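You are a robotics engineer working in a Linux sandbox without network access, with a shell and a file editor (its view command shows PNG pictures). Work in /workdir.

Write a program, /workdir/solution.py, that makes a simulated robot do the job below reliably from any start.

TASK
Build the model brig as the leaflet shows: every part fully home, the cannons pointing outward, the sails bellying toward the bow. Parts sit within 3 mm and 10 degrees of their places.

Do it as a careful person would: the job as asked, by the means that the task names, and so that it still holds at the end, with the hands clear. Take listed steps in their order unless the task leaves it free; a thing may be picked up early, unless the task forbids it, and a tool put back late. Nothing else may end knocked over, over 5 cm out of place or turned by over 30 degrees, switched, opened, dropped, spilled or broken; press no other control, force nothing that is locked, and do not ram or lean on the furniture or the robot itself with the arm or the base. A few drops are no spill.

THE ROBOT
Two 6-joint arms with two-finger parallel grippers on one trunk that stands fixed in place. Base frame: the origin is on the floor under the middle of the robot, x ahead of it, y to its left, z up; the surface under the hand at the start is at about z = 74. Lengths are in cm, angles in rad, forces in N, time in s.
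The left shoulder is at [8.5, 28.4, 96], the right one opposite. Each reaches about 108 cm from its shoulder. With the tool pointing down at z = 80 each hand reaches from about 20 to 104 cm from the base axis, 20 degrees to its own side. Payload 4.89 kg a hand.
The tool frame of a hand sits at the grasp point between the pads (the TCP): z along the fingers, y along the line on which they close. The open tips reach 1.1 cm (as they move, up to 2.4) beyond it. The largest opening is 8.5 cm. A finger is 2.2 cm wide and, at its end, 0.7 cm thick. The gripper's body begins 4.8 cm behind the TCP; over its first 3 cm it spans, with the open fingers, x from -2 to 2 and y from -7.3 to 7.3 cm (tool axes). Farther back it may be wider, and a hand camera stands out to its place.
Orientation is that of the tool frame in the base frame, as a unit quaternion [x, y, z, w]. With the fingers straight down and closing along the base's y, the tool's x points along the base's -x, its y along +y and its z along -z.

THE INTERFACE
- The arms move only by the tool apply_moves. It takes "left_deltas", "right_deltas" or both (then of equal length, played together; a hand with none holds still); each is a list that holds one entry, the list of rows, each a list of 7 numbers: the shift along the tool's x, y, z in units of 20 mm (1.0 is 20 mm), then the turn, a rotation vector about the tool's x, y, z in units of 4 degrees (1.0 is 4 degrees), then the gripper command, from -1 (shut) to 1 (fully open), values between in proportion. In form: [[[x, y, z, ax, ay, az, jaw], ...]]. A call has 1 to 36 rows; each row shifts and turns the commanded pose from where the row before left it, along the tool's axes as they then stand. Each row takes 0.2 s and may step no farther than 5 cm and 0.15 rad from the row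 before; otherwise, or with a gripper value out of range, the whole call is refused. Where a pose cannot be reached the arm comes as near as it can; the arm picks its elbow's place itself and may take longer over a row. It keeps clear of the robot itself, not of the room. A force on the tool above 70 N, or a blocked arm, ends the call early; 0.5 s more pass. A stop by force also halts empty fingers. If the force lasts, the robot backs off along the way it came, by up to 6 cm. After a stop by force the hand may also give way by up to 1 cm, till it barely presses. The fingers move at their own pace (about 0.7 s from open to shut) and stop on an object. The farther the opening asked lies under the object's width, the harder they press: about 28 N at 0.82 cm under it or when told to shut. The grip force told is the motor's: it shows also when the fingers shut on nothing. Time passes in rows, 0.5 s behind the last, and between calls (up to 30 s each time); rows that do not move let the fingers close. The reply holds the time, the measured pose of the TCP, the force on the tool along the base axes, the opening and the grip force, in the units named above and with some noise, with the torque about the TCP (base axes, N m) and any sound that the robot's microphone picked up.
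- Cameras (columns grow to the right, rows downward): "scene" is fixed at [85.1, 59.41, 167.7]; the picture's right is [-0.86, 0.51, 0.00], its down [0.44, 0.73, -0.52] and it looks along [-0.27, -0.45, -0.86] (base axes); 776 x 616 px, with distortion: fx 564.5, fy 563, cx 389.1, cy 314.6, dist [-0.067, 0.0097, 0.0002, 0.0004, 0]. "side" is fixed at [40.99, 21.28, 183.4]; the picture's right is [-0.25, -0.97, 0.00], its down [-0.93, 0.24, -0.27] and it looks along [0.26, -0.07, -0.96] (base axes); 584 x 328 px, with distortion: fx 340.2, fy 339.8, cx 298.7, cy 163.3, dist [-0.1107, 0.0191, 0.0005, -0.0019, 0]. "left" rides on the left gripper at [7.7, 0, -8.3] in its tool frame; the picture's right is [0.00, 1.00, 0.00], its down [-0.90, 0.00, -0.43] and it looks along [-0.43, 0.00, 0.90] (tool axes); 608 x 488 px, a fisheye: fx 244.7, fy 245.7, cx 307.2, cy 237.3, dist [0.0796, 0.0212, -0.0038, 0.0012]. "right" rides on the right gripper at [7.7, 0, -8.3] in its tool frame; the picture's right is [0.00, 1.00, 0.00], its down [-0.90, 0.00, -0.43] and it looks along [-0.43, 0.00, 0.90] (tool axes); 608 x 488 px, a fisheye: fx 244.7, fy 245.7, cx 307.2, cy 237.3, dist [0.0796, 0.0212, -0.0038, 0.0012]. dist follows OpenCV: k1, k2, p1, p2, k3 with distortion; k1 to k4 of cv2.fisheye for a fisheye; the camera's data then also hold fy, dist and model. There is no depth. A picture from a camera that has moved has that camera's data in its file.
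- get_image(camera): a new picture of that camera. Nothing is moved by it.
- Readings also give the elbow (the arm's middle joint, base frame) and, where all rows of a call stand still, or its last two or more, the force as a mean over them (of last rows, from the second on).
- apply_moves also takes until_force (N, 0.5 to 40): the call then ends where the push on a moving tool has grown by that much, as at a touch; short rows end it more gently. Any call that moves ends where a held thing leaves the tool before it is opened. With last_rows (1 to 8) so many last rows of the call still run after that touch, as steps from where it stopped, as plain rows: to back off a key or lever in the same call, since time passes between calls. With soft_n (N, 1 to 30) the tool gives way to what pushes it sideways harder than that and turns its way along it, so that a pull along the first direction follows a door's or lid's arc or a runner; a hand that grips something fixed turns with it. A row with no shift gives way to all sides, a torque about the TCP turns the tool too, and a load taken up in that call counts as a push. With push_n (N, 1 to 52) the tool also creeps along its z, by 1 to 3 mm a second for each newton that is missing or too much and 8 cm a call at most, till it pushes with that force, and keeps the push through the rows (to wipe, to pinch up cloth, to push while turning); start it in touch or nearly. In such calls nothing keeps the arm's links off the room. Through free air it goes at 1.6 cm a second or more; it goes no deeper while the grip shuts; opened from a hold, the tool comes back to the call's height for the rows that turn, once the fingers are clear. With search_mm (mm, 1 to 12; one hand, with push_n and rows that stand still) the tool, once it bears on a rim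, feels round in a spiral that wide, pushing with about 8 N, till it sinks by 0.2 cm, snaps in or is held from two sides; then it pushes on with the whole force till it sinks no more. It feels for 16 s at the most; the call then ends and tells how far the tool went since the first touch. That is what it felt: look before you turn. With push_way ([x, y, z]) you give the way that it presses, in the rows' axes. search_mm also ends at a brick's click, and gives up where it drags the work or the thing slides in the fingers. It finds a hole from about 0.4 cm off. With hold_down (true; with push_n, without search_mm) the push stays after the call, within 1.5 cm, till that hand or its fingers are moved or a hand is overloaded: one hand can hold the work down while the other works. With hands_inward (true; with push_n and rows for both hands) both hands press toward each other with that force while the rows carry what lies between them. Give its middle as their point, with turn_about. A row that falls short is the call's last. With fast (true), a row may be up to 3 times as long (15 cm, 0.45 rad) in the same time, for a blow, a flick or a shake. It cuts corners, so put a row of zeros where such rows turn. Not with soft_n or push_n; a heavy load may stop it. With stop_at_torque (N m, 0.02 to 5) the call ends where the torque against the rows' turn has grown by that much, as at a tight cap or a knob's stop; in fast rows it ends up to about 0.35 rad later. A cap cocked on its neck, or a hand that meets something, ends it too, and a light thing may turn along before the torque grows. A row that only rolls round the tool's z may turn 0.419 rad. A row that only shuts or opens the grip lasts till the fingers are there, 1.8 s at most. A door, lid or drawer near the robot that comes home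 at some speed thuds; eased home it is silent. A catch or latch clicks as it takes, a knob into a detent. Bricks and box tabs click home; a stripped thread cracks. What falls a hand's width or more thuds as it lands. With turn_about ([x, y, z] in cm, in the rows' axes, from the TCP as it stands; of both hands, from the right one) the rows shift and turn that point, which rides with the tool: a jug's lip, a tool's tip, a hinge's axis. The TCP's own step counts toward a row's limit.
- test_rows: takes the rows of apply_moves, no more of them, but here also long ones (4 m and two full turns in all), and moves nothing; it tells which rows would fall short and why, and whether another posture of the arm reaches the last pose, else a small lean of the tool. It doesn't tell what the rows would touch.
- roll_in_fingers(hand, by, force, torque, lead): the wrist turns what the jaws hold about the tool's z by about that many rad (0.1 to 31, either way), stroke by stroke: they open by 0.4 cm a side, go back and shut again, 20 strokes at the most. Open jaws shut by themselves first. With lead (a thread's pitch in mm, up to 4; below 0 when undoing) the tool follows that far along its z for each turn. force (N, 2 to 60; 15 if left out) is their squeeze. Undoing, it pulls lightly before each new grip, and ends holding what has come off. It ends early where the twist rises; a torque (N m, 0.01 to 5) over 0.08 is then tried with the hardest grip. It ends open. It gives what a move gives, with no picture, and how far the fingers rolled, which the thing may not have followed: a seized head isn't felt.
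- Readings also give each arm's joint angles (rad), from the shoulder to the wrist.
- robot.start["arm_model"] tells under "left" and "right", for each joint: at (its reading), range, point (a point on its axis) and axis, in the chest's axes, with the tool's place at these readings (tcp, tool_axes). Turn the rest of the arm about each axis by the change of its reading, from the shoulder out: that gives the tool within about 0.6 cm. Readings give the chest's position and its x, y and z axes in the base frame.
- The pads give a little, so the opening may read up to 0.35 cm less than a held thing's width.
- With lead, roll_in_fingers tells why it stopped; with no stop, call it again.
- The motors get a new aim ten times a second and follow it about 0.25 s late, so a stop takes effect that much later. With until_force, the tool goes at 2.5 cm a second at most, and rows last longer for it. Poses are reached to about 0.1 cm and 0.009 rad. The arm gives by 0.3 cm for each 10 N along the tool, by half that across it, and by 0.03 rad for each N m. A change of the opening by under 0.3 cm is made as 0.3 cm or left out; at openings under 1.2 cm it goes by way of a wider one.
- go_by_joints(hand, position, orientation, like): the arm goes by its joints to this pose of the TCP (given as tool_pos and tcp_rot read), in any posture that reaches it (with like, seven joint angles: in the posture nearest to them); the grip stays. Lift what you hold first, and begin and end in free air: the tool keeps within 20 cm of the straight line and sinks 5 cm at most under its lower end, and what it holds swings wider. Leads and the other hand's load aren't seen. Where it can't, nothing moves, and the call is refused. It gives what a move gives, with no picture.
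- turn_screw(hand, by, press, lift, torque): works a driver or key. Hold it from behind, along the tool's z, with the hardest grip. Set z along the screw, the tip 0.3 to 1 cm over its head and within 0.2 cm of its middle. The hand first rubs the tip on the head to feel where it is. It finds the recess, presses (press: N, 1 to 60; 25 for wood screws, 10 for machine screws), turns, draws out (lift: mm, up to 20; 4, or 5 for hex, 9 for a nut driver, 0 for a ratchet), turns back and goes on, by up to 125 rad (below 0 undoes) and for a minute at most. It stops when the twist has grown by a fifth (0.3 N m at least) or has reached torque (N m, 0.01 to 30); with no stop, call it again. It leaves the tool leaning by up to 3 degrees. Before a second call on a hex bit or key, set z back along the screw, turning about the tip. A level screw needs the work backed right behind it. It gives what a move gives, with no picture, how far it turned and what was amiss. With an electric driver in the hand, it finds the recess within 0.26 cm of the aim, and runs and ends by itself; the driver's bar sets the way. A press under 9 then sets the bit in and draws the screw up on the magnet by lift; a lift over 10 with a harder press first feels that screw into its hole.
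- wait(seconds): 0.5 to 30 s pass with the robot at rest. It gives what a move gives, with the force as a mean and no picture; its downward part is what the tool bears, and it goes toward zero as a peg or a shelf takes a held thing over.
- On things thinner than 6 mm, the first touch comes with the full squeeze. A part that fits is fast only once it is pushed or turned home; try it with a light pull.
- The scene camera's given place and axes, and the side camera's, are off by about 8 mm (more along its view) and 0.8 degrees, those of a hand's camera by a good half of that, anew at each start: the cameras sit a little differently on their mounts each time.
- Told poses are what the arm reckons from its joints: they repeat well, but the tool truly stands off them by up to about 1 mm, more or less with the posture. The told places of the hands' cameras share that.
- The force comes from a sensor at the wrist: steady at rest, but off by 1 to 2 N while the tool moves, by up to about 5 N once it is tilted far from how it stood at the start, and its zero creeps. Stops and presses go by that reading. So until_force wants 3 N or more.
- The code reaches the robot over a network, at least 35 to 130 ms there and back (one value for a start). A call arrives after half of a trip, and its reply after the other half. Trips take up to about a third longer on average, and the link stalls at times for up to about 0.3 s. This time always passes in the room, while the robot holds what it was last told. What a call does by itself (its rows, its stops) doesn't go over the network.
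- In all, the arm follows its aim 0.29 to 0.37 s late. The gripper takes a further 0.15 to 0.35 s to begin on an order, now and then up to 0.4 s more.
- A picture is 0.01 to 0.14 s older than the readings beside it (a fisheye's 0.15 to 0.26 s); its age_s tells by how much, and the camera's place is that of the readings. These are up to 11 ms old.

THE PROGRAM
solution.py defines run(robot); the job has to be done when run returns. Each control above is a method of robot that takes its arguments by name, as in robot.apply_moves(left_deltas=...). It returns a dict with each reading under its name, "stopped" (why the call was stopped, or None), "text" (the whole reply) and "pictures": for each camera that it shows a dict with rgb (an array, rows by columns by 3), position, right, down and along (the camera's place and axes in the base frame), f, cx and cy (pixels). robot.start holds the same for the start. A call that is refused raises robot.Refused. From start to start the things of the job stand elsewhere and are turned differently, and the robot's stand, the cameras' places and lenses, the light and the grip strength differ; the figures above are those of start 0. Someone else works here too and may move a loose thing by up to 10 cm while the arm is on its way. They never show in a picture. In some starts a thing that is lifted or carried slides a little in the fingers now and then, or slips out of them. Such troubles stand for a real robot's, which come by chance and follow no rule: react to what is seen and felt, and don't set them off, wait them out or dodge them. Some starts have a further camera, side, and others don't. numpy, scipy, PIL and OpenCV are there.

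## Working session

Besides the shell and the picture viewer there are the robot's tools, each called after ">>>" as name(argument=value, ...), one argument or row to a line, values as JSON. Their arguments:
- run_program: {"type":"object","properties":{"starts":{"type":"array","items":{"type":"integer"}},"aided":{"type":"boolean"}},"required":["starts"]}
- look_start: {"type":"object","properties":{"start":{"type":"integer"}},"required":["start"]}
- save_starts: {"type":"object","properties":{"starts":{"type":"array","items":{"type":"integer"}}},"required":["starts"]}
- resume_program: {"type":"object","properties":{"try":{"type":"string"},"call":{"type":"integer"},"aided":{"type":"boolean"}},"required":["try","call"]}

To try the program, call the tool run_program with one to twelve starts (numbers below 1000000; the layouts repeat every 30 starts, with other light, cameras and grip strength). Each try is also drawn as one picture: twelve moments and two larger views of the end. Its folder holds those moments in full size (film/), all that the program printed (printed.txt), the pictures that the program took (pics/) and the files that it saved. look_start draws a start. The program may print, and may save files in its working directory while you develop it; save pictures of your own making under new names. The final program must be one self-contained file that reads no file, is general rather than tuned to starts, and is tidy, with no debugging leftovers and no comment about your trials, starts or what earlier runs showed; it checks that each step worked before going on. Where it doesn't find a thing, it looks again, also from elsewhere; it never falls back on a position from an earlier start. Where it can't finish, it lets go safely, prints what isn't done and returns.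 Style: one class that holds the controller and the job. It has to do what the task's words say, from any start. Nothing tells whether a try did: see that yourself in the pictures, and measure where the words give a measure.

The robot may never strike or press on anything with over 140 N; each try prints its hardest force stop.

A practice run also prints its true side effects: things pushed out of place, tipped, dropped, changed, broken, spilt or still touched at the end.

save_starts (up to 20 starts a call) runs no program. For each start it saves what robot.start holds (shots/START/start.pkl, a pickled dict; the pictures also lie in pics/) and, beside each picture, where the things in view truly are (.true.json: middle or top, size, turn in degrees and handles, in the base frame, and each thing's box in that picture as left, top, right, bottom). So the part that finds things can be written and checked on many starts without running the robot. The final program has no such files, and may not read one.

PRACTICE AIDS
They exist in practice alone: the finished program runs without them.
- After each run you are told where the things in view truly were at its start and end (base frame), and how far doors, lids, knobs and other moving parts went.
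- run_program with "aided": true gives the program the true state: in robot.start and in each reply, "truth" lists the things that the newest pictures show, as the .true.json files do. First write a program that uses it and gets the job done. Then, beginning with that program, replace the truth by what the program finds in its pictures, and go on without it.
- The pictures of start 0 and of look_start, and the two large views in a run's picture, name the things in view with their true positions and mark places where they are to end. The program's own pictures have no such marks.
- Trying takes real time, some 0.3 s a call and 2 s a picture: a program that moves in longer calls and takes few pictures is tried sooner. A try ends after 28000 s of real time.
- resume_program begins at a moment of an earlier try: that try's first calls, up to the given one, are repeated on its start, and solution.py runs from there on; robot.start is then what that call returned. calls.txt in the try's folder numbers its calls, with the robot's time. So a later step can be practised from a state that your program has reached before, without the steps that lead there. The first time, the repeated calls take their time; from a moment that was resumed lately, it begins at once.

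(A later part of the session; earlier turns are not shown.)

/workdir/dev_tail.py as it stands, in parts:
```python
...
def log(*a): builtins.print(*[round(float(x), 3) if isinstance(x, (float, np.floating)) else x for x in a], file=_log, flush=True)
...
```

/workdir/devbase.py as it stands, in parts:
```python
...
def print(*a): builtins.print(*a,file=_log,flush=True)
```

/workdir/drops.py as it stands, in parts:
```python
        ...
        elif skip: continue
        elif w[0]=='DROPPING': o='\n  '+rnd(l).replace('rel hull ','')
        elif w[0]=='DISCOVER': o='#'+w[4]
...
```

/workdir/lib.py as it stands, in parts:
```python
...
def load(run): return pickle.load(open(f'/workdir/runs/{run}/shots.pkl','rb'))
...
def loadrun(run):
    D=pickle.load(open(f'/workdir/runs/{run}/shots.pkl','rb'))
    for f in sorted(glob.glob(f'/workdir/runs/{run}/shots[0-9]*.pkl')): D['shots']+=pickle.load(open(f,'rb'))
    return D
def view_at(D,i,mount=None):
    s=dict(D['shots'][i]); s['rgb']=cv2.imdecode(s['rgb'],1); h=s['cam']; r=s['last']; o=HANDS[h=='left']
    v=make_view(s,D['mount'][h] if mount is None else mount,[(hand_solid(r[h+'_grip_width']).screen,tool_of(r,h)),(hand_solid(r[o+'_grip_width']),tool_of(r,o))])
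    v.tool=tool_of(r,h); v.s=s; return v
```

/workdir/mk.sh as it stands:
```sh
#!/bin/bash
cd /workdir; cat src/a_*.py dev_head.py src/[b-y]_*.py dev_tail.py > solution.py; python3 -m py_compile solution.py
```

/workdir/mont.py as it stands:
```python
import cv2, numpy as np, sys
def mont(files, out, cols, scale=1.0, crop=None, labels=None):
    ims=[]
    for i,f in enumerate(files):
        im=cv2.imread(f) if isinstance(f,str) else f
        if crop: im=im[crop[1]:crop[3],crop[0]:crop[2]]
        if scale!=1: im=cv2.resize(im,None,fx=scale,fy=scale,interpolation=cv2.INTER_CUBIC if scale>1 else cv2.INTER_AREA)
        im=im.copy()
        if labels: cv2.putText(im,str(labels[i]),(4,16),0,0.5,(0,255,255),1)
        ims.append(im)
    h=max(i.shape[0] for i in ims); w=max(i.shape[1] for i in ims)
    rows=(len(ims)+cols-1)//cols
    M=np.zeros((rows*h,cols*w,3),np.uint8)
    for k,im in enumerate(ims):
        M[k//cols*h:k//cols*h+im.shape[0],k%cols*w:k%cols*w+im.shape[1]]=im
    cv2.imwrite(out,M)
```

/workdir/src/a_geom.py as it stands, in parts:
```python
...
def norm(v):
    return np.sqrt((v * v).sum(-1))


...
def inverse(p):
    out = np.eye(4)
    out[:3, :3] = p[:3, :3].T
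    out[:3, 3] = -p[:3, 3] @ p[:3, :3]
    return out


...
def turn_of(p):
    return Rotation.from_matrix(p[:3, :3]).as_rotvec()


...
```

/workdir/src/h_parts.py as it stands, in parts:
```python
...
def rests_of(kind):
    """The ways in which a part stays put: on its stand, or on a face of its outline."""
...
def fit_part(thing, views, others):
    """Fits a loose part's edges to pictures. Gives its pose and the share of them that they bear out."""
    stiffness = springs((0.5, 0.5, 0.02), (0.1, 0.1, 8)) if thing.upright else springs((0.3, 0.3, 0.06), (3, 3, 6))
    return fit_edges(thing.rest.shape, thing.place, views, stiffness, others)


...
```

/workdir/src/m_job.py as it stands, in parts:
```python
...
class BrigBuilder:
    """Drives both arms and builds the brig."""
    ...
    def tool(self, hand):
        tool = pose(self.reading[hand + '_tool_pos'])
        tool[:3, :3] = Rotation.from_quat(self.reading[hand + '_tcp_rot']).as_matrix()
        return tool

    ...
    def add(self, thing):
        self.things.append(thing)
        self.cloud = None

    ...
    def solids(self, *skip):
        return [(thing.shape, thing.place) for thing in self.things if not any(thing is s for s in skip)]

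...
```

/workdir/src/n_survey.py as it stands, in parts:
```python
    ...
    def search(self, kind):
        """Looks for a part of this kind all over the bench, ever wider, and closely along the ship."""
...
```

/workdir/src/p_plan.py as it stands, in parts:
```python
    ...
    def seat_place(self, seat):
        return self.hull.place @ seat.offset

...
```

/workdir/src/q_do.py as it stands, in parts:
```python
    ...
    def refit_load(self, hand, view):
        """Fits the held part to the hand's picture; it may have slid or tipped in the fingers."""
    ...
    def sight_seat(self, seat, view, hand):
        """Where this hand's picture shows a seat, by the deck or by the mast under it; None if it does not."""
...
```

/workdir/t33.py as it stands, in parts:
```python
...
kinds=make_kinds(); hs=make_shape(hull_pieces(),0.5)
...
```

```bash
cd /workdir && cat t33.py; cat t8.py; cat devlib.py; cat t9.py | head -40
```

```text
from devlib import *
import re,collections
kinds=make_kinds(); hs=make_shape(hull_pieces(),0.5)
def val(t,views,world):
    oth=[(o.shape,o.place) for o in world if o is not t]
    share=fit_edges(t.shape,t.place,views,springs([0.08]*3,(1,1,2)),oth)[1]
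    return round(float(likeness(t,views,oth+[(t.shape,t.place)])),1),round(float(share),2)
R=collections.defaultdict(list); E=collections.defaultdict(list); N=collections.defaultdict(list)
for r in sys.argv[1:]:
    D=loadrun(r); L=open(f'runs/{r}/log.txt').read()
    def world(i): return [Record(name=n,shape=hs if n=='hull' else kinds[n].shape,place=p) for n,p,_ in D['shots'][i]['world'] if n]
    head=L.split('INSPECT')[0]
    for m in re.finditer(r'picture (\d+) \w+\nshows (.*) \S+ \S+\n',head):
        i=int(m[1]); W=world(i); t=W[-1]
        if t.name!=m[2]: continue
        v=view_at(D,i); a=val(t,[v],W); R[t.name].append((round(a[0]+5*(a[1]-.25),1),*a,r[-2:]))
        t.place=nudged(t.place,kinds[t.name].depth*Z); a=val(t,[v],W); N[t.name].append((round(a[0]+5*(a[1]-.25),1),*a,r[-2:]))
    if 'INSPECT' in L:
        ids=[int(x) for x in re.findall(r'picture (\d+)',L.split('INSPECT')[1].split('shows')[0])]; W=world(ids[-1]); V=[view_at(D,i) for i in ids]
        for t in W:
            if t.name!='hull': a=val(t,V,W); E[t.name].append((round(a[0]+5*(a[1]-.25),1),*a,r[-2:]))
for k in kinds:
    print(k); print('  after',sorted(R[k])[:4]); print('  raised',sorted(N[k])[len(N[k])//2],sorted(N[k])[-2:]); print('  end',sorted(E[k])[:4])
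from devlib import *
import re
kinds=make_kinds(); hs=make_shape(hull_pieces(),0.5); ls=make_shape(leaflet_pieces(),1.2)
wanted=[s.kind for st in make_seats(kinds) for s in st]
for r in sys.argv[1:]:
    D=loadrun(r); L=open(f'runs/{r}/log.txt').read(); m=re.search(r'DISCOVER (\d+) views',L)
    n=int(m[1]) if m else 20; last=int(re.findall(r'picture (\d+)',L[:m.start()])[-1]) if m else 19
    V=[view_at(D,i) for i in range(last+1-n,last+1)]; t=time.process_time()
    w=[p for nm,p,_ in V[-1].s.get('world',[]) if nm=='hull']; hull=w[0] if w else D['hull']
    m=find_mat(V,hull); l,q=find_leaflet(V,m)
    g=bench_ground(m,m[:3,3],MAT_HALF+13); F=find_parts(wanted,V,g,[(hs,hull),(ls,l)]); t=time.process_time()-t
    left=list(F); bad=[]
    for x in all_truth(int(r.split('start')[1])%30):
        n,p=truth_place(x); c=[f for f in left if f.kind.name==n and norm(carry(f.place,f.shape.middle)[:2]-x['centre'][:2])<1.2]
        if not c: bad.append(f"MISSED {n} {x['centre']} {x['tilt']}"); continue
        f=c[0]; left=[o for o in left if o is not f]; tilt=np.degrees(np.arccos(np.clip(f.place[2,2],-1,1)))
        a=min(angle_between(f.place,p@v) for v in f.kind.variants); d=f.place[:3,3]-p[:3,3]
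        if (x['tilt']>5 and abs(tilt-x['tilt'])>8) or (x['tilt']<=5 and (a>6 or norm(d)>0.35)): bad.append(f"{n} tilt {x['tilt']}/{tilt:.0f} ang {a:.0f} d {d.round(2)} sc {f.score:.0f} sh {f.share:.2f} sure {f.sure}")
    print(r,'cpu',round(t,1),'n',len(F),'unsure',sum(not f.sure for f in F),'extra',[(f.kind.name,f.place[:3,3].round().tolist(),float(round(f.place[2,2],2)),round(f.score),float(round(f.share,2))) for f in left],*['\n      '+b for b in bad],flush=True)
from lib import *
NAMES={'ship cannon':'cannon','ship boat':'boat','ship helm':'helm','thick mast':'mast'}
def all_truth(k):
    out={}
    for f in glob.glob(f'/workdir/shots/{k}/pics/*.true.json'):
        for x in json.load(open(f))['things']: out[x['name'],tuple(x['centre'])]=x
    return list(out.values())
def truth_place(x):
    n=NAMES.get(x['name'],x['name']); c=x['centre']; z=x['foot_top_z'][0]; p=pose((c[0],c[1],z))@spin(Z,x['yaw'])
    if n=='cannon': p=p@spin(Z,180)@pose((0,-0.75,0))
    if n=='pennant': p=p@pose((-1.3,0,0))
    if 'sail' in n:
        p=p@pose((-0.8,0,0)); p[2,3]=x['foot_top_z'][1]-1.72
    return n,p
def fake_world(b,tr):
    b.mat=Record(place=b.hull.place@pose((1.5,-4.5,-7.3)),half=np.array([44,18.]))
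    for x in tr:
        n,p=truth_place(x); k=b.kinds[n]
        if x['tilt']>10: 
            b.add(Record(kind=None,shape=make_shape([(box(5,5,0,3),'red')],0.5),place=p,loose=False)); continue
        b.add(Record(kind=k,shape=k.shape,place=p,loose=True,resting=True))
        if k.stand: b.add(Record(kind=None,shape=k.stand.shape,place=p@k.stand.place,loose=False))
    b.add(Record(kind=None,shape=make_shape([(box(0.2,70,0,30),'white')],1.0),place=pose(b.hull.place[:3,3]+(15,-5,-8))@spin(Y,30),loose=False))
from devlib import *
import lib, os
def tilt(p): return round(float(np.degrees(np.arccos(np.clip(-p[2,2],-1,1)))))
for r in sys.argv[1:]:
    b=BrigBuilder(Record(start={})); 
    if r.isdigit():
        tr=all_truth(int(r)); m=[x for x in tr if x['name']=='thick mast']; x0=m[0]['centre'][0]-6; y0=max(x['centre'][1] for x in m)+33.6
        b.hull.place=pose((x0,y0,DECK_TOP))@spin(Z,-90); b.add(b.hull); b.mat=pose((x0-5,y0-2,MAT_TOP)); b.add(fixture(make_shape(leaflet_pieces(),1.2),pose((x0+15,y0,74))))
        for x in tr:
            n,p=truth_place(x); k=b.kinds[n]
            if x['tilt']>10: continue
            rest=[q for q in rests_of(k) if q.place[2,2]>0.99][-1]
            b.add(Record(kind=k,shape=k.shape,place=p,loose=True,rest=rest))
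            if k.stand: b.add(fixture(k.stand.shape,p@k.stand.place))
    else:
        D=loadrun(r); b.hull.place=D['hull']; b.add(b.hull); V=[view_at(D,i) for i in range(20)]
        b.mat=find_mat(V,b.hull.place); b.add(fixture(make_shape(leaflet_pieces(),1.2),find_leaflet(V,b.mat)[0]))
        b.discover(V,bench_ground(b.mat,b.mat[:3,3],MAT_HALF+13))
    out=[]; T=time.process_time()
    for seats in b.steps:
        for _ in range(12):
            free=[s for s in seats if s.part is None]
            if not free: break
            if not b.loose(seats[0].kind): 
                free[0].part=Record(place=b.seat_place(free[0])); continue
            t=time.process_time(); p=b.next_move(free); t=time.process_time()-t
            if not p: out.append(f'NOPLAN {seats[0].kind.name} {[x.place[:3,3].round(1) for x in b.loose(seats[0].kind)]} {t:.0f}s'); [setattr(s,'part',Record(place=b.seat_place(s))) for s in free]; break
            x=p.thing
            if not p.seat or p.cost>1.8 or t>3: out.append(f"{x.kind.name}{'' if p.seat else ' RELAY'} {p.hand[0]} c{p.cost:.1f} w{p.width} up{x.place[2,2]:.1f}->{p.goal[2,2]:.1f} t{tilt(x.place@p.tool)}/{tilt(p.goal@p.tool)} {t:.0f}s")
            b.relocate(x,p.goal)
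            if p.seat: p.seat.part=x; x.loose=False
    print(r,f'cpu {time.process_time()-T:.0f}:',' | '.join(out),flush=True)
```

```bash
cd /workdir && cat lib.py; grep -n -A22 "===== wide sail" runs/021_start60/log.txt | head -30 | cut -c1-200; (python3 t9.py $(seq 0 14) > h1.txt 2>&1 & python3 t9.py $(seq 15 29) > h2.txt 2>&1; wait; cat h1.txt h2.txt | cut -c1-260)
```

```text
import glob,pickle,json,time,sys
exec(''.join(open(f).read() for f in sorted(glob.glob('/workdir/src/[a-y]_*.py'))))
from mont import mont
np.set_printoptions(precision=3,suppress=True,linewidth=160)
def load(run): return pickle.load(open(f'/workdir/runs/{run}/shots.pkl','rb'))
def tool_of(r,h):
    p=pose(r[h+'_tool_pos']); p[:3,:3]=Rotation.from_quat(r[h+'_tcp_rot']).as_matrix(); return p
def overlay(v,items,size=300,half=None,flip=False,centre=None):
    uvs=[project(v,carry(pl,outline(sh,carry(inverse(pl),v.pose[:3,3]))[0])) for sh,pl in items]
    uv=uvs[0] if len(uvs) and len(uvs[0]) else np.array([[300.,240]])
    c=(uv.min(0)+uv.max(0))/2 if centre is None else np.array(centre); h=half or (uv.max(0)-uv.min(0)).max()/2+8; s=size/2/h*(-1 if flip else 1)
    im=cv2.warpAffine(np.ascontiguousarray(v.rgb[...,::-1]),np.array([[s,0,size/2-s*c[0]],[0,s,size/2-s*c[1]]]),(size,size),flags=cv2.INTER_CUBIC)
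    for u in uvs:
        for q in (u-c)*s+size/2: cv2.circle(im,tuple(np.round(q).astype(int)),0,(255,0,255),1)
    return im
def loadrun(run):
    D=pickle.load(open(f'/workdir/runs/{run}/shots.pkl','rb'))
    for f in sorted(glob.glob(f'/workdir/runs/{run}/shots[0-9]*.pkl')): D['shots']+=pickle.load(open(f,'rb'))
    return D
def view_at(D,i,mount=None):
    s=dict(D['shots'][i]); s['rgb']=cv2.imdecode(s['rgb'],1); h=s['cam']; r=s['last']; o=HANDS[h=='left']
    v=make_view(s,D['mount'][h] if mount is None else mount,[(hand_solid(r[h+'_grip_width']).screen,tool_of(r,h)),(hand_solid(r[o+'_grip_width']),tool_of(r,o))])
    v.tool=tool_of(r,h); v.s=s; return v
344:===== wide sail SEAT [72.97 39.43 79.96] [ -0.3   0.  -90.1] left cost 0.622 w 1.64 3.24 2.54 tool [-0.5   0.    2.67] [  0. 180.   0.] cpu 33.785
345-  [234] t=427 r 22  [ 37.98 -62.01 106.09] F [0.2, 0.2, 0.7] w 1.73 
346-  [235] t=432 l 19  [72.98 39.93 88.67] F [-0.4, -0.3, -0.1] w 3.2 
347-  [236] picture 60 left
348-approach 0.626 [-0.03  0.02 -0.01] [-0.1  0.9  0. ]
349-  [237] t=434 l 3  [72.99 39.93 85.15] F [0.0, -0.1, 0.4] w 3.2 
350-  [238] t=436 l 7 {'until_force': 8} [72.97 39.96 82.66] F [0.2, -0.3, 0.0] w 3.2 
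351-  [239] t=437 l 1  [72.96 39.96 82.66] F [0.1, -0.3, 0.1] w 1.64 
352-  [240] t=439 l 8  [72.98 39.94 86.55] F [0.2, -0.3, -0.5] w 1.64 
353-  [241] t=445 l 24  [69.82  2.14 96.59] F [-0.2, -0.3, 0.3] w 1.64 
354-  [242] picture 61 left
355-load 0.642 0.642
356-refit_load 0 shift [-0.01 -0.02 -0.  ] turn [0.16 0.1  0.21]
357-support 0.542 [-0.03 -0.06]
358-  [243] t=447 l 4  [69.98  1.97 95.26] F [-0.1, 0.5, 0.3] w 1.64 
359-  [244] t=451 l 17 {'until_force': 6} [70.05  1.91 91.71] F [0.2, -0.3, 1.0] w 1.64 stopped in row 17 (left hand): the force on the tool changed by as much as was asked; the commanded pose now lie
360-touch -0.082
361-  [245] t=452 l 2 {'push_n': 15} [70.08  1.91 91.67] F [-1.6, -0.1, 15.4] w 1.64 
362-  [246] t=453 l 2 {'push_n': 2} [70.11  1.86 91.67] F [-0.6, -0.3, 4.2] w 1.64 
363-pushed 15 -0.121
364-  [247] t=455 l 1  [70.11  1.86 91.68] F [-0.1, -0.8, -0.1] w 2.59 
365-  [248] t=457 l 5  [70.02  1.93 97.45] F [0.4, -0.1, -0.5] w 2.59 
366-  [249] picture 62 left
--
368:===== wide sail SEAT [72.98 46.9  79.97] [ -0.3   0.4 -89.8] left cost 0.601 w 1.64 3.24 2.54 tool [-0.5   0.    2.67] [  0. 180.   0.] cpu 34.663
369-  [250] t=462 l 19  [73.11 47.32 88.67] F [0.2, -0.1, 0.2] w 3.2 
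370-  [251] picture 63 left
371-approach 0.635 [-0.02  0.02 -0.03] [ 0.1  0.2 -0.1]
372-  [252] t=463 l 3  [73.03 47.42 85.07] F [0.0, -0.6, -0.1] w 3.2 
373-  [253] t=465 l 6 {'until_force': 8} [72.99 47.44 82.64] F [0.0, 0.1, 0.0] w 3.2 
0 cpu 16: cannon l c0.6 w1.6 up1.0->1.0 t0/0 4s | cannon RELAY l c1.7 w1.6 up1.0->1.0 t15/15 5s
1 cpu 40: cannon l c0.6 w1.6 up1.0->1.0 t0/0 9s | cannon l c0.6 w1.6 up1.0->1.0 t0/0 7s | cannon r c0.6 w1.6 up1.0->1.0 t0/0 4s | cannon RELAY l c2.8 w4.1 up1.0->1.0 t0/0 17s
2 cpu 5: 
3 cpu 43: cannon l c0.6 w1.6 up1.0->1.0 t0/0 4s | cannon l c0.7 w1.6 up1.0->1.0 t0/0 4s | cannon l c0.7 w1.6 up1.0->1.0 t0/0 4s | cannon RELAY l c2.8 w4.1 up1.0->1.0 t0/0 9s | boat RELAY l c2.8 w5.9 up1.0->1.0 t0/0 18s
4 cpu 4: 
5 cpu 29: cannon r c0.6 w1.6 up1.0->1.0 t0/0 4s | cannon l c0.6 w1.6 up1.0->1.0 t0/0 4s | cannon RELAY l c2.8 w4.1 up1.0->1.0 t0/0 15s
6 cpu 37: cannon r c0.6 w1.6 up1.0->1.0 t0/0 5s | cannon r c0.7 w1.6 up1.0->1.0 t0/0 5s | cannon l c0.7 w1.6 up1.0->1.0 t0/0 3s | cannon RELAY l c1.8 w1.6 up1.0->1.0 t30/30 16s | boat l c2.5 w2.2 up1.0->1.0 t45/45 6s
7 cpu 51: cannon l c0.6 w1.6 up1.0->1.0 t0/0 4s | cannon l c0.6 w1.6 up1.0->1.0 t0/0 5s | cannon l c0.7 w1.6 up1.0->1.0 t0/0 4s | cannon RELAY l c2.8 w4.1 up1.0->1.0 t0/0 15s | boat RELAY l c2.8 w5.9 up1.0->1.0 t0/0 21s
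8 cpu 10: 
9 cpu 39: cannon l c0.7 w1.6 up1.0->1.0 t0/0 7s | cannon r c0.7 w1.6 up1.0->1.0 t0/0 7s | cannon l c1.6 w1.6 up1.0->1.0 t15/15 7s | cannon RELAY r c3.1 w4.1 up1.0->1.0 t15/15 15s | narrow sail r c2.0 w1.44 up1.0->1.0 t15/15 0s
10 cpu 7: 
11 cpu 5: 
12 cpu 4: 
13 cpu 28: cannon l c0.6 w1.6 up1.0->1.0 t0/0 4s | cannon l c0.7 w1.6 up1.0->1.0 t0/0 3s | cannon RELAY l c2.5 w1.6 up1.0->1.0 t30/30 6s | cannon RELAY l c2.9 w4.1 up1.0->1.0 t0/0 9s
14 cpu 7: 
15 cpu 10: cannon l c0.7 w1.6 up1.0->1.0 t0/0 4s
16 cpu 43: cannon RELAY l c1.0 w1.6 up1.0->1.0 t0/0 11s | boat RELAY l c2.8 w5.9 up1.0->1.0 t0/0 23s
17 cpu 4: 
18 cpu 7: 
19 cpu 10: cannon l c2.1 w1.6 up1.0->1.0 t30/30 1s
20 cpu 5: 
21 cpu 4: 
22 cpu 26: cannon l c0.7 w1.6 up1.0->1.0 t0/0 5s | cannon l c0.7 w1.6 up1.0->1.0 t0/0 4s | cannon RELAY l c2.8 w4.1 up1.0->1.0 t0/0 11s
23 cpu 5: 
24 cpu 47: cannon l c0.6 w1.6 up1.0->1.0 t0/0 8s | cannon l c0.8 w1.6 up1.0->1.0 t0/0 6s | cannon l c2.1 w1.6 up1.0->1.0 t30/30 8s | cannon RELAY l c2.8 w4.1 up1.0->1.0 t0/0 22s
25 cpu 33: cannon r c0.6 w1.6 up1.0->1.0 t0/0 5s | cannon l c0.6 w1.6 up1.0->1.0 t0/0 5s | cannon l c0.8 w1.6 up1.0->1.0 t0/0 4s | cannon RELAY r c2.8 w4.1 up1.0->1.0 t0/0 17s
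26 cpu 4: 
27 cpu 29: cannon l c0.6 w1.6 up1.0->1.0 t0/0 5s | cannon l c0.6 w1.6 up1.0->1.0 t0/0 4s | cannon RELAY l c2.9 w4.1 up1.0->1.0 t0/0 14s
28 cpu 4: 
29 cpu 17: cannon l c0.6 w1.6 up1.0->1.0 t0/0 5s | cannon l c0.6 w1.6 up1.0->1.0 t0/0 5s
```

```bash
cd /workdir && cat > t44.py <<'EOF'
from devlib import *
import re
np.set_printoptions(precision=2)
for r in sys.argv[1:]:
    D=loadrun(r); L=open(f'runs/{r}/log.txt').read()
    for blk in L.split('===== ')[1:]:
        name=blk.split(' SEAT')[0]
        if name not in('wide sail','narrow sail','topmast','pennant'): continue
        out=[]
        b=BrigBuilder(Record(start={})); notes=[]; b.note=lambda *a: notes.append(a)
        def world(i):
            b.things=[]; s=D['shots'][i]; b.reading=s['last']
            for n,p,loose in s['world']:
                if n=='hull': b.hull.place=p.copy(); b.add(b.hull)
            for n,p,loose in s['world']:
                if n and n!='hull':
                    t=Record(kind=b.kinds[n],shape=b.kinds[n].shape,place=p,loose=loose,upright=False,rest=rests_of(b.kinds[n])[-1]); b.add(t)
                    for seat in b.seats:
                        if not loose and seat.kind is t.kind and norm(b.seat_place(seat)[:3,3]-p[:3,3])<0.5: seat.part=t
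            return view_at(D,i)
        m=re.search(r'picture (\d+) (\w+)\napproach (\S+) \[(.*?)\] \[(.*?)\]',blk)
        if m and 'sail' in name:
            v=world(int(m[1])); t=min(b.loose(b.kinds[name]),key=lambda t:norm(t.place[:2,3]-v.tool[:2,3]))
            p,sh=fit_part(t,[v],b.solids(t)); d=inverse(t.place)@p
            out.append(f'appr {float(m[3]):.2f}->{sh:.2f} {d[:3,3]-np.array(m[4].split(),float)} {(np.degrees(turn_of(d))-np.array(m[5].split(),float)).round(1)}')
        m=re.search(r'picture (\d+) (\w+)\nload (\S+) (\S+)\nrefit_load 0 shift \[(.*?)\] turn \[(.*?)\]\nsupport (\S+) \[(.*?)\]',blk)
        if m:
            v=world(int(m[1])); h=m[2]; k=b.kinds[name]; a=v.s['load'][1]; b.load[h]=Record(kind=k,shape=k.shape,grip=a.copy())
            b.refit_load(h,v); g=b.load[h].grip
            if 'sail' in name: out.append(f'load {float(m[4]):.2f}->{notes[-1][2]:.2f} {g[:3,3]-a[:3,3]-np.array(m[5].split(),float)} {(np.degrees(turn_of(g@inverse(a)))-np.array(m[6].split(),float)).round(1)}')
            seat=min([s for s in b.seats if s.kind is k],key=lambda s:norm(b.seat_place(s)[:2,3]-(v.tool@g)[:2,3]))
            b.sight_seat(seat,v,h); out.append(f'sup {float(m[7]):.2f}->{notes[-1][1]:.2f} {notes[-1][2]-np.array(m[8].split(),float)}')
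        print(r[-2:],name[:6],' | '.join(out),'SEARCHED' if 'searched' in blk else '')
EOF
(python3 t44.py 021_start60 021_start62 021_start64 > h1.txt 2>&1 & python3 t44.py 021_start87 021_start88 018_start31 > h2.txt 2>&1; wait; cat h1.txt h2.txt | sort -k2,2 -s | cut -c1-200); python3 t33.py 021_start60 021_start62 021_start64 021_start87 021_start88 021_start65 021_start68 021_start89| grep -A3 "sail"
```

```text
60 narrow appr 0.61->0.68 [-0.03  0.02  0.03] [-0.3  0.2  0.1] | load 0.30->0.57 [-0.05 -0.04 -0.03] [ 0.5 -6.  -0.3] | sup 0.72->0.72 [ 0. -0.] SEARCHED
60 narrow appr 0.63->0.70 [-0.04  0.02  0.04] [-0.  -0.5 -0.1] | load 0.37->0.58 [-0.01  0.    0.01] [-0.  -0.1 -0. ] | sup 0.69->0.69 [0. 0.] 
62 narrow appr 0.58->0.65 [0.02 0.04 0.01] [ 0.  -0.9 -0.3] | load 0.32->0.55 [ 0.01 -0.04 -0.01] [ 0.2 -0.   0.4] | sup 0.61->0.61 [0. 0.] 
62 narrow appr 0.69->0.78 [-0.03 -0.01  0.02] [-0.2  0.2  0.4] | load 0.70->0.69 [ 0.01 -0.02 -0.01] [-0.  -0.5 -0.1] | sup 0.72->0.72 [-0.  0.] 
64 narrow appr 0.63->0.71 [-0.    0.02  0.02] [-0.1 -1.1 -0.1] | load 0.49->0.61 [ 0.01 -0.01 -0.  ] [ 0.2 -0.2  0.4] | sup 0.65->0.65 [ 0. -0.] 
64 narrow appr 0.69->0.75 [-0.04 -0.01  0.02] [-0.   0.2  0.1] | load 0.54->0.63 [ 0.02 -0.01 -0.  ] [0.2 0.7 0.2] | sup 0.66->0.66 [-0. -0.] 
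87 narrow appr 0.59->0.65 [ 0.03 -0.01 -0.04] [-0.  -2.9  0. ] | load 0.53->0.57 [-0.02 -0.   -0.02] [ 0.2 -1.3 -0.2] | sup 0.67->0.67 [0. 0.] 
87 narrow appr 0.62->0.66 [-0.02 -0.01  0.01] [ 0.1 -1.   0. ] | load 0.41->0.50 [-0.   -0.01 -0.01] [ 0.1 -0.2  0.1] | sup 0.63->0.63 [-0.  0.] 
88 narrow appr 0.62->0.67 [ 0.04  0.02 -0.06] [-0.3 -4.1 -0.2] | load 0.33->0.51 [ 0.   -0.02  0.03] [0.2 4.  0.1] | sup 0.68->0.68 [0. 0.] SEARCHED
88 narrow appr 0.60->0.66 [-0.04 -0.    0.04] [ 0.2  0.1 -0.1] | load 0.32->0.55 [ 0.01 -0.01  0.01] [-0.   0.7  0.5] | sup 0.66->0.66 [-0. -0.] 
31 narrow appr 0.62->0.70 [ 0.02  0.01 -0.01] [0.  0.4 0.2] | load 0.59->0.68 [-0.   -0.01  0.01] [0.  0.4 0.1] | sup 0.72->0.72 [-0. -0.] 
60 pennan sup 0.66->0.63 [0.   0.01] 
60 pennan sup 0.63->0.60 [-0.02  0.01] 
62 pennan sup 0.54->0.41 [-0.01  0.01] 
62 pennan sup 0.52->0.42 [-0.    0.01] 
64 pennan sup 0.63->0.51 [0. 0.] 
64 pennan sup 0.63->0.63 [0.01 0.02] 
87 pennan  
87 pennan sup 0.66->0.57 [0.   0.02] 
87 pennan sup 0.51->0.50 [0.   0.03] 
88 pennan sup 0.60->0.59 [0.01 0.02] 
88 pennan sup 0.61->0.51 [0.02 0.01] 
31 pennan sup 0.69->0.56 [0.01 0.02] 
60 topmas sup 0.55->0.53 [ 0.   -0.01] 
60 topmas sup 0.62->0.58 [ 0. -0.] 
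62 topmas sup 0.51->0.53 [ 0. -0.] 
62 topmas sup 0.46->0.49 [ 0.   -0.01] 
64 topmas sup 0.51->0.53 [-0. -0.] 
64 topmas sup 0.45->0.44 [-0.03 -0.04] 
87 topmas sup 0.47->0.43 [-0.01 -0.02] 
87 topmas sup 0.58->0.56 [-0.   -0.01] 
88 topmas sup 0.64->0.59 [-0.01 -0.01] SEARCHED
88 topmas sup 0.57->0.52 [ 0. -0.] 
31 topmas sup 0.65->0.69 [-0.01  0.  ] 
60 wide s appr 0.63->0.68 [ 0.03  0.   -0.08] [ 0. -0.  0.] | load 0.64->0.60 [-0.01  0.04  0.01] [-0.4  0.4 -0.5] | sup 0.54->0.54 [ 0. -0.] 
60 wide s appr 0.64->0.69 [-0.01 -0.   -0.07] [ 0.2  0.3 -0.2] | load 0.50->0.62 [-0.02 -0.    0.02] [ 0.   0.7 -0. ] | sup 0.56->0.56 [ 0. -0.] 
62 wide s appr 0.71->0.75 [ 0.01 -0.02 -0.1 ] [ 0.4  0.6 -0.2] | load 0.67->0.68 [-0.    0.03  0.01] [-0.3 -0.2 -0.4] | sup 0.56->0.56 [0. 0.] 
62 wide s appr 0.73->0.78 [ 0.04  0.   -0.04] [0.  0.3 0.2] | load 0.66->0.71 [ 0.02  0.   -0.01] [ 0.   0.1 -0. ] | sup 0.56->0.56 [ 0. -0.] 
64 wide s appr 0.68->0.75 [ 0.03  0.02 -0.05] [-0.   0.5  0. ] | load 0.48->0.63 [-0.02  0.01  0.02] [-0.1  0.8 -0. ] | sup 0.49->0.49 [-0.  0.] 
64 wide s appr 0.66->0.68 [ 0.01  0.02 -0.09] [ 0.2 -1.1 -0.1] | load 0.52->0.58 [-0.13  0.01  0.16] [-0.1 -0.8 -0. ] | sup 0.54->0.54 [0. 0.] 
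87 wide s appr 0.65->0.67 [ 0.01 -0.   -0.05] [0.1 0.  0.1] | load 0.49->0.57 [-0.01  0.02  0.02] [-0.2  0.5 -0.2] | sup 0.47->0.47 [-0.  0.] 
87 wide s appr 0.66->0.66 [-0.06  0.01 -0.08] [ 0.6 -0.5 -0.3] | load 0.43->0.52 [-0.03  0.03  0.01] [-0.4  0.2 -0.4] | sup 0.52->0.52 [ 0. -0.] 
88 wide s appr 0.60->0.65 [-0.    0.01 -0.1 ] [ 0.5 -0.1 -0.1] | load 0.61->0.62 [-0.01  0.06  0.  ] [-0.6  0.2 -0.6] | sup 0.48->0.48 [-0.  0.] 
88 wide s appr 0.60->0.65 [ 0.   -0.01 -0.05] [ 0.2 -0.3 -0.1] | load 0.47->0.55 [0.   0.01 0.01] [-0.1  0.7  0. ] | sup 0.49->0.49 [ 0. -0.] 
31 wide s appr 0.68->0.74 [ 0.05  0.01 -0.08] [ 0.3 -0.2  0.2] | load 0.51->0.63 [-0.    0.01  0.02] [-0.2  0.4  0.1] | sup 0.55->0.55 [ 0. -0.] 
wide sail
  after [(1.8, -0.2, 0.65, '65'), (1.8, -0.1, 0.62, '65'), (1.9, -0.3, 0.69, '68'), (1.9, -0.2, 0.66, '88')]
  raised (-1.1, -0.8, 0.19, '60') [(-0.8, -0.6, 0.21, '62'), (-0.4, -0.3, 0.22, '68')]
  end [(1.1, -0.4, 0.54, '62'), (1.3, -0.5, 0.61, '65'), (1.4, 0.2, 0.49, '62'), (1.5, -0.1, 0.58, '64')]
--
narrow sail
  after [(1.2, -0.6, 0.62, '65'), (1.4, -0.6, 0.64, '62'), (1.6, -0.5, 0.66, '68'), (1.7, -0.4, 0.66, '60')]
  raised (-1.6, -1.2, 0.16, '68') [(-1.3, -1.0, 0.19, '87'), (-1.2, -0.8, 0.16, '68')]
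  end [(1.3, -0.3, 0.58, '62'), (1.4, 0.1, 0.5, '62'), (1.6, -0.4, 0.64, '65'), (1.6, -0.4, 0.65, '68')]
```

```bash
cd /workdir && echo 'DROP=0.5; WHEN=(0.0,0.4)' > dev_head.py && ./mk.sh && cp -r src old/src10
```

```text
(no output)
```

>>> run_program(
  starts=[70,71,75,78,79,81],
)

```text
start 70: the program ran to its end; ended at 1092 s after 590 calls; force stops 0; side effects: none; picture: runs/023_start70/film.png
truly, at the start (base frame, cm): ship cannon middle [43.6, 53.7, 76.1], turned 136.0 degrees; ship cannon middle [37.8, 23.5, 76.1], turned -43.0 degrees; ship cannon middle [45.7, 20.0, 76.1], turned -88.0 degrees; ship cannon middle [50.9, 8.2, 76.1], turned 43.0 degrees; deck house middle [40.3, -1.1, 76.7], turned 30.0 degrees; ship boat middle [48.8, 1.8, 76.0], turned 84.0 degrees; ship helm middle [38.5, -7.4, 76.8], turned 117.0 degrees; thick mast middle [66.0, -22.0, 80.9], turned -90.0 degrees; wide sail middle [63.0, 46.2, 78.9], turned -90.0 degrees; topmast middle [43.9, -27.2, 79.5], turned -125.0 degrees; narrow sail middle [47.0, 46.2, 79.1], turned -90.0 degrees; pennant middle [72.5, -18.8, 76.8], turned 48.0 degrees; thick mast middle [66.0, -29.0, 80.9], turned -90.0 degrees; wide sail middle [63.0, 38.7, 78.9], turned -90.0 degrees; topmast middle [61.1, -23.8, 79.5], turned 108.0 degrees; narrow sail middle [47.0, 38.7, 79.1], turned -90.0 degrees
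truly, at the end (base frame, cm): ship cannon middle [63.7, 14.5, 82.9], turned 90.0 degrees; ship cannon middle [63.7, 6.0, 82.9], turned 90.0 degrees; ship cannon middle [56.4, 6.0, 82.9], turned -90.0 degrees; ship cannon middle [56.3, 14.5, 82.9], turned -90.0 degrees; deck house middle [60.0, 23.3, 83.5], turned 90.0 degrees; ship boat middle [60.1, 10.3, 82.8], turned 90.0 degrees; ship helm middle [60.0, 28.4, 83.6], turned -91.0 degrees; thick mast middle [60.1, 18.3, 86.1], turned -90.0 degrees; wide sail middle [60.0, 0.6, 88.0], turned -89.0 degrees; topmast middle [60.0, 1.4, 95.6], turned 180.0 degrees; narrow sail middle [60.1, 17.4, 96.4], turned -90.0 degrees; pennant middle [60.1, 16.8, 101.0], turned -90.0 degrees; thick mast middle [60.0, 1.5, 86.1], turned -90.0 degrees; wide sail middle [60.1, 17.4, 88.0], turned -90.0 degrees; topmast middle [60.1, 18.2, 95.5], turned 180.0 degrees; narrow sail middle [60.1, 0.6, 96.4], turned -90.0 degrees
The brig is built.

start 71: the program ran to its end; ended at 1030 s after 525 calls; force stops 0; side effects: none; picture: runs/023_start71/film.png
truly, at the start (base frame, cm): ship cannon middle [45.6, 7.6, 76.1], turned -112.0 degrees; ship cannon middle [55.2, 30.3, 76.1], turned -135.0 degrees; ship cannon middle [53.5, 19.6, 76.1], turned -121.0 degrees; ship cannon middle [55.5, 12.3, 76.1], turned -97.0 degrees; deck house middle [46.7, 0.4, 76.7], turned -33.0 degrees; ship boat middle [53.7, 7.2, 76.0], turned 15.0 degrees; ship helm middle [45.4, -7.4, 76.8], turned 64.0 degrees; thick mast middle [71.0, -22.0, 80.9], turned -90.0 degrees; wide sail middle [68.0, 46.2, 78.9], turned -90.0 degrees; topmast middle [63.5, -31.1, 79.5], turned -56.0 degrees; narrow sail middle [52.0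, 46.2, 79.1], turned -90.0 degrees; pennant middle [46.1, -20.1, 76.8], turned 23.0 degrees; thick mast middle [71.0, -29.0, 80.9], turned -90.0 degrees; wide sail middle [68.0, 38.7, 78.9], turned -90.0 degrees; topmast middle [54.6, -16.2, 79.5], turned -141.0 degrees; narrow sail middle [52.0, 38.7, 79.1], turned -90.0 degrees
truly, at the end (base frame, cm): ship cannon middle [61.3, 6.0, 82.9], turned -90.0 degrees; ship cannon middle [68.7, 14.5, 82.9], turned 90.0 degrees; ship cannon middle [61.3, 14.5, 82.9], turned -90.0 degrees; ship cannon middle [68.7, 6.0, 82.9], turned 90.0 degrees; deck house middle [65.0, 23.3, 83.5], turned 90.0 degrees; ship boat middle [65.0, 10.3, 82.8], turned -90.0 degrees; ship helm middle [65.0, 28.4, 83.6], turned 91.0 degrees; thick mast middle [65.0, 18.3, 86.1], turned -90.0 degrees; wide sail middle [65.0, 17.4, 88.0], turned -90.0 degrees; topmast middle [65.0, 1.4, 95.6], turned 90.0 degrees; narrow sail middle [65.1, 0.6, 96.4], turned -90.0 degrees; pennant middle [65.1, 16.9, 101.0], turned -90.0 degrees; thick mast middle [65.0, 1.5, 86.1], turned 0.0 degrees; wide sail middle [65.0, 0.6, 88.0], turned -90.0 degrees; topmast middle [65.0, 18.3, 95.5], turned 180.0 degrees; narrow sail middle [65.1, 17.4, 96.4], turned -90.0 degrees
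The brig is built.

start 75: the program ran to its end; ended at 1167 s after 580 calls; force stops 0; side effects: none; picture: runs/023_start75/film.png
truly, at the start (base frame, cm): ship cannon middle [60.4, 0.5, 76.1], turned 90.0 degrees; ship cannon middle [69.9, 46.0, 74.8], turned -114.0 degrees; ship cannon middle [66.4, 6.3, 76.1], turned 44.0 degrees; ship cannon middle [60.7, 4.4, 76.1], turned -81.0 degrees; deck house middle [57.3, -18.6, 76.7], turned -142.0 degrees; ship boat middle [61.4, -5.2, 76.0], turned -128.0 degrees; ship helm middle [55.0, -5.0, 76.8], turned -106.0 degrees; thick mast middle [81.0, -32.0, 80.9], turned -90.0 degrees; wide sail middle [78.0, 36.2, 78.9], turned -90.0 degrees; topmast middle [64.5, -28.2, 79.5], turned -144.0 degrees; narrow sail middle [62.0, 36.2, 79.1], turned -90.0 degrees; pennant middle [75.3, -43.7, 76.8], turned -4.0 degrees; thick mast middle [81.0, -39.0, 80.9], turned -90.0 degrees; wide sail middle [78.0, 28.7, 78.9], turned -90.0 degrees; topmast middle [68.2, -34.7, 79.5], turned -114.0 degrees; narrow sail middle [62.0, 28.7, 79.1], turned -90.0 degrees
truly, at the end (base frame, cm): ship cannon middle [71.3, 4.5, 82.9], turned -90.0 degrees; ship cannon middle [78.7, -4.0, 82.9], turned 90.0 degrees; ship cannon middle [78.7, 4.5, 82.9], turned 90.0 degrees; ship cannon middle [71.3, -4.0, 82.9], turned -89.0 degrees; deck house middle [75.0, 13.3, 83.5], turned 90.0 degrees; ship boat middle [75.0, 0.2, 82.8], turned -90.0 degrees; ship helm middle [75.0, 18.4, 83.6], turned 90.0 degrees; thick mast middle [75.0, -8.5, 86.1], turned -90.0 degrees; wide sail middle [75.0, -9.4, 88.0], turned -90.0 degrees; topmast middle [75.0, -8.6, 95.6], turned -180.0 degrees; narrow sail middle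 [75.1, -9.4, 96.4], turned -90.0 degrees; pennant middle [75.0, 6.8, 101.0], turned -90.0 degrees; thick mast middle [75.0, 8.3, 86.1], turned -90.0 degrees; wide sail middle [75.0, 7.5, 88.0], turned -90.0 degrees; topmast middle [75.0, 8.3, 95.6], turned -90.0 degrees; narrow sail middle [75.0, 7.4, 96.4], turned -90.0 degrees
The brig is built.

start 78: the program ran to its end; ended at 1241 s after 616 calls; force stops 0; side effects: none; picture: runs/023_start78/film.png
truly, at the start (base frame, cm): ship cannon middle [48.9, 8.5, 76.1], turned -23.0 degrees; ship cannon middle [59.0, 14.1, 76.1], turned -45.0 degrees; ship cannon middle [61.2, 7.1, 76.1], turned 90.0 degrees; ship cannon middle [55.7, 4.4, 76.1], turned -81.0 degrees; deck house middle [49.8, -6.4, 76.7], turned 78.0 degrees; ship boat middle [57.6, -1.5, 76.0], turned -87.0 degrees; ship helm middle [61.1, -11.1, 76.8], turned 137.0 degrees; thick mast middle [76.0, -32.0, 80.9], turned -90.0 degrees; wide sail middle [73.0, 36.2, 78.9], turned -90.0 degrees; topmast middle [69.1, -29.8, 79.5], turned -37.0 degrees; narrow sail middle [57.0, 36.2, 79.1], turned -90.0 degrees; pennant middle [58.5, -42.3, 76.8], turned -36.0 degrees; thick mast middle [76.0, -39.0, 80.9], turned -90.0 degrees; wide sail middle [73.0, 28.7, 78.9], turned -90.0 degrees; topmast middle [69.4, -38.1, 79.5], turned 115.0 degrees; narrow sail middle [57.0, 28.7, 79.1], turned -90.0 degrees
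truly, at the end (base frame, cm): ship cannon middle [66.3, -4.0, 82.9], turned -90.0 degrees; ship cannon middle [73.7, -4.0, 82.9], turned 90.0 degrees; ship cannon middle [73.6, 4.5, 82.9], turned 90.0 degrees; ship cannon middle [66.3, 4.5, 82.9], turned -90.0 degrees; deck house middle [70.0, 13.3, 83.5], turned -90.0 degrees; ship boat middle [70.0, 0.3, 82.8], turned -90.0 degrees; ship helm middle [69.9, 18.4, 83.6], turned 90.0 degrees; thick mast middle [70.0, 8.3, 86.1], turned -90.0 degrees; wide sail middle [70.0, 7.4, 88.0], turned -90.0 degrees; topmast middle [70.0, 8.2, 95.6], turned 0.0 degrees; narrow sail middle [70.1, -9.4, 96.4], turned -90.0 degrees; pennant middle [70.0, 6.8, 101.0], turned -90.0 degrees; thick mast middle [70.0, -8.5, 86.1], turned 0.0 degrees; wide sail middle [70.0, -9.4, 88.0], turned -90.0 degrees; topmast middle [70.0, -8.6, 95.6], turned 90.0 degrees; narrow sail middle [70.0, 7.3, 96.4], turned -90.0 degrees
The brig is built.

start 79: the program ran to its end; ended at 1131 s after 580 calls; force stops 0; side effects: none; picture: runs/023_start79/film.png
truly, at the start (base frame, cm): ship cannon middle [42.8, 37.7, 76.1], turned -162.0 degrees; ship cannon middle [53.9, -6.0, 76.1], turned 179.0 degrees; ship cannon middle [51.0, 18.1, 76.1], turned -76.0 degrees; ship cannon middle [53.8, 13.7, 76.1], turned 59.0 degrees; deck house middle [47.6, -2.9, 76.7], turned -153.0 degrees; ship boat middle [51.5, 6.5, 76.0], turned -84.0 degrees; ship helm middle [45.0, -10.8, 76.8], turned -135.0 degrees; thick mast middle [71.0, -22.0, 80.9], turned -90.0 degrees; wide sail middle [68.0, 46.2, 78.9], turned -90.0 degrees; topmast middle [64.7, -19.0, 79.5], turned 163.0 degrees; narrow sail middle [52.0, 46.2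, 79.1], turned -90.0 degrees; pennant middle [57.7, -23.0, 76.8], turned 117.0 degrees; thick mast middle [71.0, -29.0, 80.9], turned -90.0 degrees; wide sail middle [68.0, 38.7, 78.9], turned -90.0 degrees; topmast middle [59.2, -31.8, 79.5], turned 57.0 degrees; narrow sail middle [52.0, 38.7, 79.1], turned -90.0 degrees
truly, at the end (base frame, cm): ship cannon middle [68.7, 14.5, 82.9], turned 89.0 degrees; ship cannon middle [61.3, 14.5, 82.9], turned -90.0 degrees; ship cannon middle [61.3, 6.0, 82.9], turned -90.0 degrees; ship cannon middle [68.7, 6.0, 82.9], turned 90.0 degrees; deck house middle [65.0, 23.3, 83.5], turned -90.0 degrees; ship boat middle [65.0, 10.2, 82.8], turned -90.0 degrees; ship helm middle [65.0, 28.4, 83.6], turned 90.0 degrees; thick mast middle [65.0, 18.3, 86.1], turned -90.0 degrees; wide sail middle [65.0, 17.4, 88.0], turned -90.0 degrees; topmast middle [65.0, 1.4, 95.6], turned 90.0 degrees; narrow sail middle [65.1, 17.4, 96.4], turned -90.0 degrees; pennant middle [65.1, 0.0, 101.0], turned -89.0 degrees; thick mast middle [65.0, 1.5, 86.1], turned 0.0 degrees; wide sail middle [65.0, 0.6, 88.0], turned -90.0 degrees; topmast middle [65.0, 18.2, 95.5], turned 180.0 degrees; narrow sail middle [65.1, 0.5, 96.4], turned -90.0 degrees
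The brig is built.

start 81: the program ran to its end; ended at 979 s after 501 calls; force stops 1, the hardest at 70 N; side effects: none; picture: runs/023_start81/film.png
truly, at the start (base frame, cm): ship cannon middle [44.1, 27.1, 76.1], turned -177.0 degrees; ship cannon middle [61.5, 59.1, 75.3], turned -2.0 degrees; ship cannon middle [50.7, 25.0, 76.1], turned -88.0 degrees; ship cannon middle [50.9, 20.6, 76.1], turned 60.0 degrees; deck house middle [44.0, 3.0, 76.7], turned -67.0 degrees; ship boat middle [51.5, 11.5, 76.0], turned -84.0 degrees; ship helm middle [54.6, 1.9, 76.8], turned 135.0 degrees; thick mast middle [71.0, -17.0, 80.9], turned -90.0 degrees; wide sail middle [68.0, 51.2, 78.9], turned -90.0 degrees; topmast middle [53.8, -26.3, 79.5], turned -62.0 degrees; narrow sail middle [52.0, 51.2, 79.1], turned -90.0 degrees; pennant middle [52.1, -12.2, 76.8], turned -127.0 degrees; thick mast middle [71.0, -24.0, 80.9], turned -90.0 degrees; wide sail middle [68.0, 43.7, 78.9], turned -90.0 degrees; topmast middle [44.9, -20.3, 79.5], turned 120.0 degrees; narrow sail middle [52.0, 43.7, 79.1], turned -90.0 degrees
truly, at the end (base frame, cm): ship cannon middle [68.7, 19.6, 82.9], turned 90.0 degrees; ship cannon middle [61.3, 19.5, 82.9], turned -90.0 degrees; ship cannon middle [61.3, 11.0, 82.9], turned -90.0 degrees; ship cannon middle [68.7, 11.0, 82.9], turned 90.0 degrees; deck house middle [65.0, 28.3, 83.5], turned 90.0 degrees; ship boat middle [65.0, 15.3, 82.8], turned -90.0 degrees; ship helm middle [65.0, 33.5, 83.6], turned 90.0 degrees; thick mast middle [65.0, 23.3, 86.1], turned -90.0 degrees; wide sail middle [65.0, 5.6, 88.0], turned -90.0 degrees; topmast middle [65.0, 6.4, 95.6], turned -90.0 degrees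; narrow sail middle [65.0, 22.4, 96.4], turned -90.0 degrees; pennant middle [65.0, 21.8, 101.0], turned -90.0 degrees; thick mast middle [65.0, 6.5, 86.1], turned -90.0 degrees; wide sail middle [65.0, 22.5, 88.0], turned -91.0 degrees; topmast middle [65.0, 23.3, 95.6], turned 180.0 degrees; narrow sail middle [65.1, 5.6, 96.4], turned -90.0 degrees
The brig is built.
```

```bash
cd /workdir; for r in runs/023_*; do echo "$r: $(grep -c DROPPING $r/log.txt) forced, $(grep -c 'left the' $r/log.txt) natural, $(grep -c FAILED $r/log.txt) failed, $(grep -c SWEEP $r/log.txt) sweeps, $(grep -c PUSH_FREE $r/log.txt) pushes: $(grep DROPPING $r/log.txt | sed 's/DROPPING //; s/ rel.*//' | tr '\n' ',')"; done; grep -n "stopped" runs/023_start81/log.txt | grep -v "as was asked" | cut -c1-260
```

```text
runs/023_start70: 6 forced, 0 natural, 7 failed, 1 sweeps, 0 pushes: cannon,deck house,helm,wide sail,topmast,pennant,
runs/023_start71: 5 forced, 1 natural, 6 failed, 1 sweeps, 0 pushes: cannon,mast,topmast,narrow sail,pennant,
runs/023_start75: 6 forced, 0 natural, 7 failed, 1 sweeps, 0 pushes: cannon,helm,wide sail,topmast,narrow sail,pennant,
runs/023_start78: 6 forced, 1 natural, 7 failed, 1 sweeps, 0 pushes: boat,deck house,helm,mast,narrow sail,pennant,
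runs/023_start79: 7 forced, 1 natural, 7 failed, 1 sweeps, 0 pushes: cannon,deck house,helm,mast,topmast,narrow sail,pennant,
runs/023_start81: 5 forced, 0 natural, 6 failed, 1 sweeps, 0 pushes: cannon,deck house,helm,wide sail,pennant,
248:  [165] t=308 l 2 {'push_n': 12, 'search_mm': 3} [64.88 15.39 85.35] F [2.6, 0.3, -0.6] w 2.2 stopped in row 2 (left hand): it sank and bears again, or is held from two sides; the commanded pose is now the measured one
384:  [256] t=480 l 2 {'push_n': 12, 'search_mm': 3} [63.71 33.44 85.86] F [-0.1, -1.3, 0.3] w 1.8 stopped in row 2 (left hand): it sank and bears again, or is held from two sides; the commanded pose is now the measured one
411:  [274] t=515 r 2 {'push_n': 12, 'search_mm': 3} [65.08  6.54 91.94] F [0.2, -0.6, 1.0] w 0.8 stopped in row 2 (right hand): it sank and bears again, or is held from two sides; the commanded pose is now the measured one
502:  [335] t=632 l 2 {'push_n': 2} [65.04  6.93 91.72] F [-0.2, 0.7, -1.1] w 1.64 stopped in row 2 (left hand): the force on the tool passed its limit at 70 N (the readings are from after the stop); the commanded pose is now the mea
553:  [370] t=712 l 2 {'push_n': 12, 'search_mm': 3} [65.04 25.7  91.41] F [1.4, 0.1, 1.3] w 1.64 stopped in row 2 (left hand): it sank and bears again, or is held from two sides; the commanded pose is now the measured one
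```

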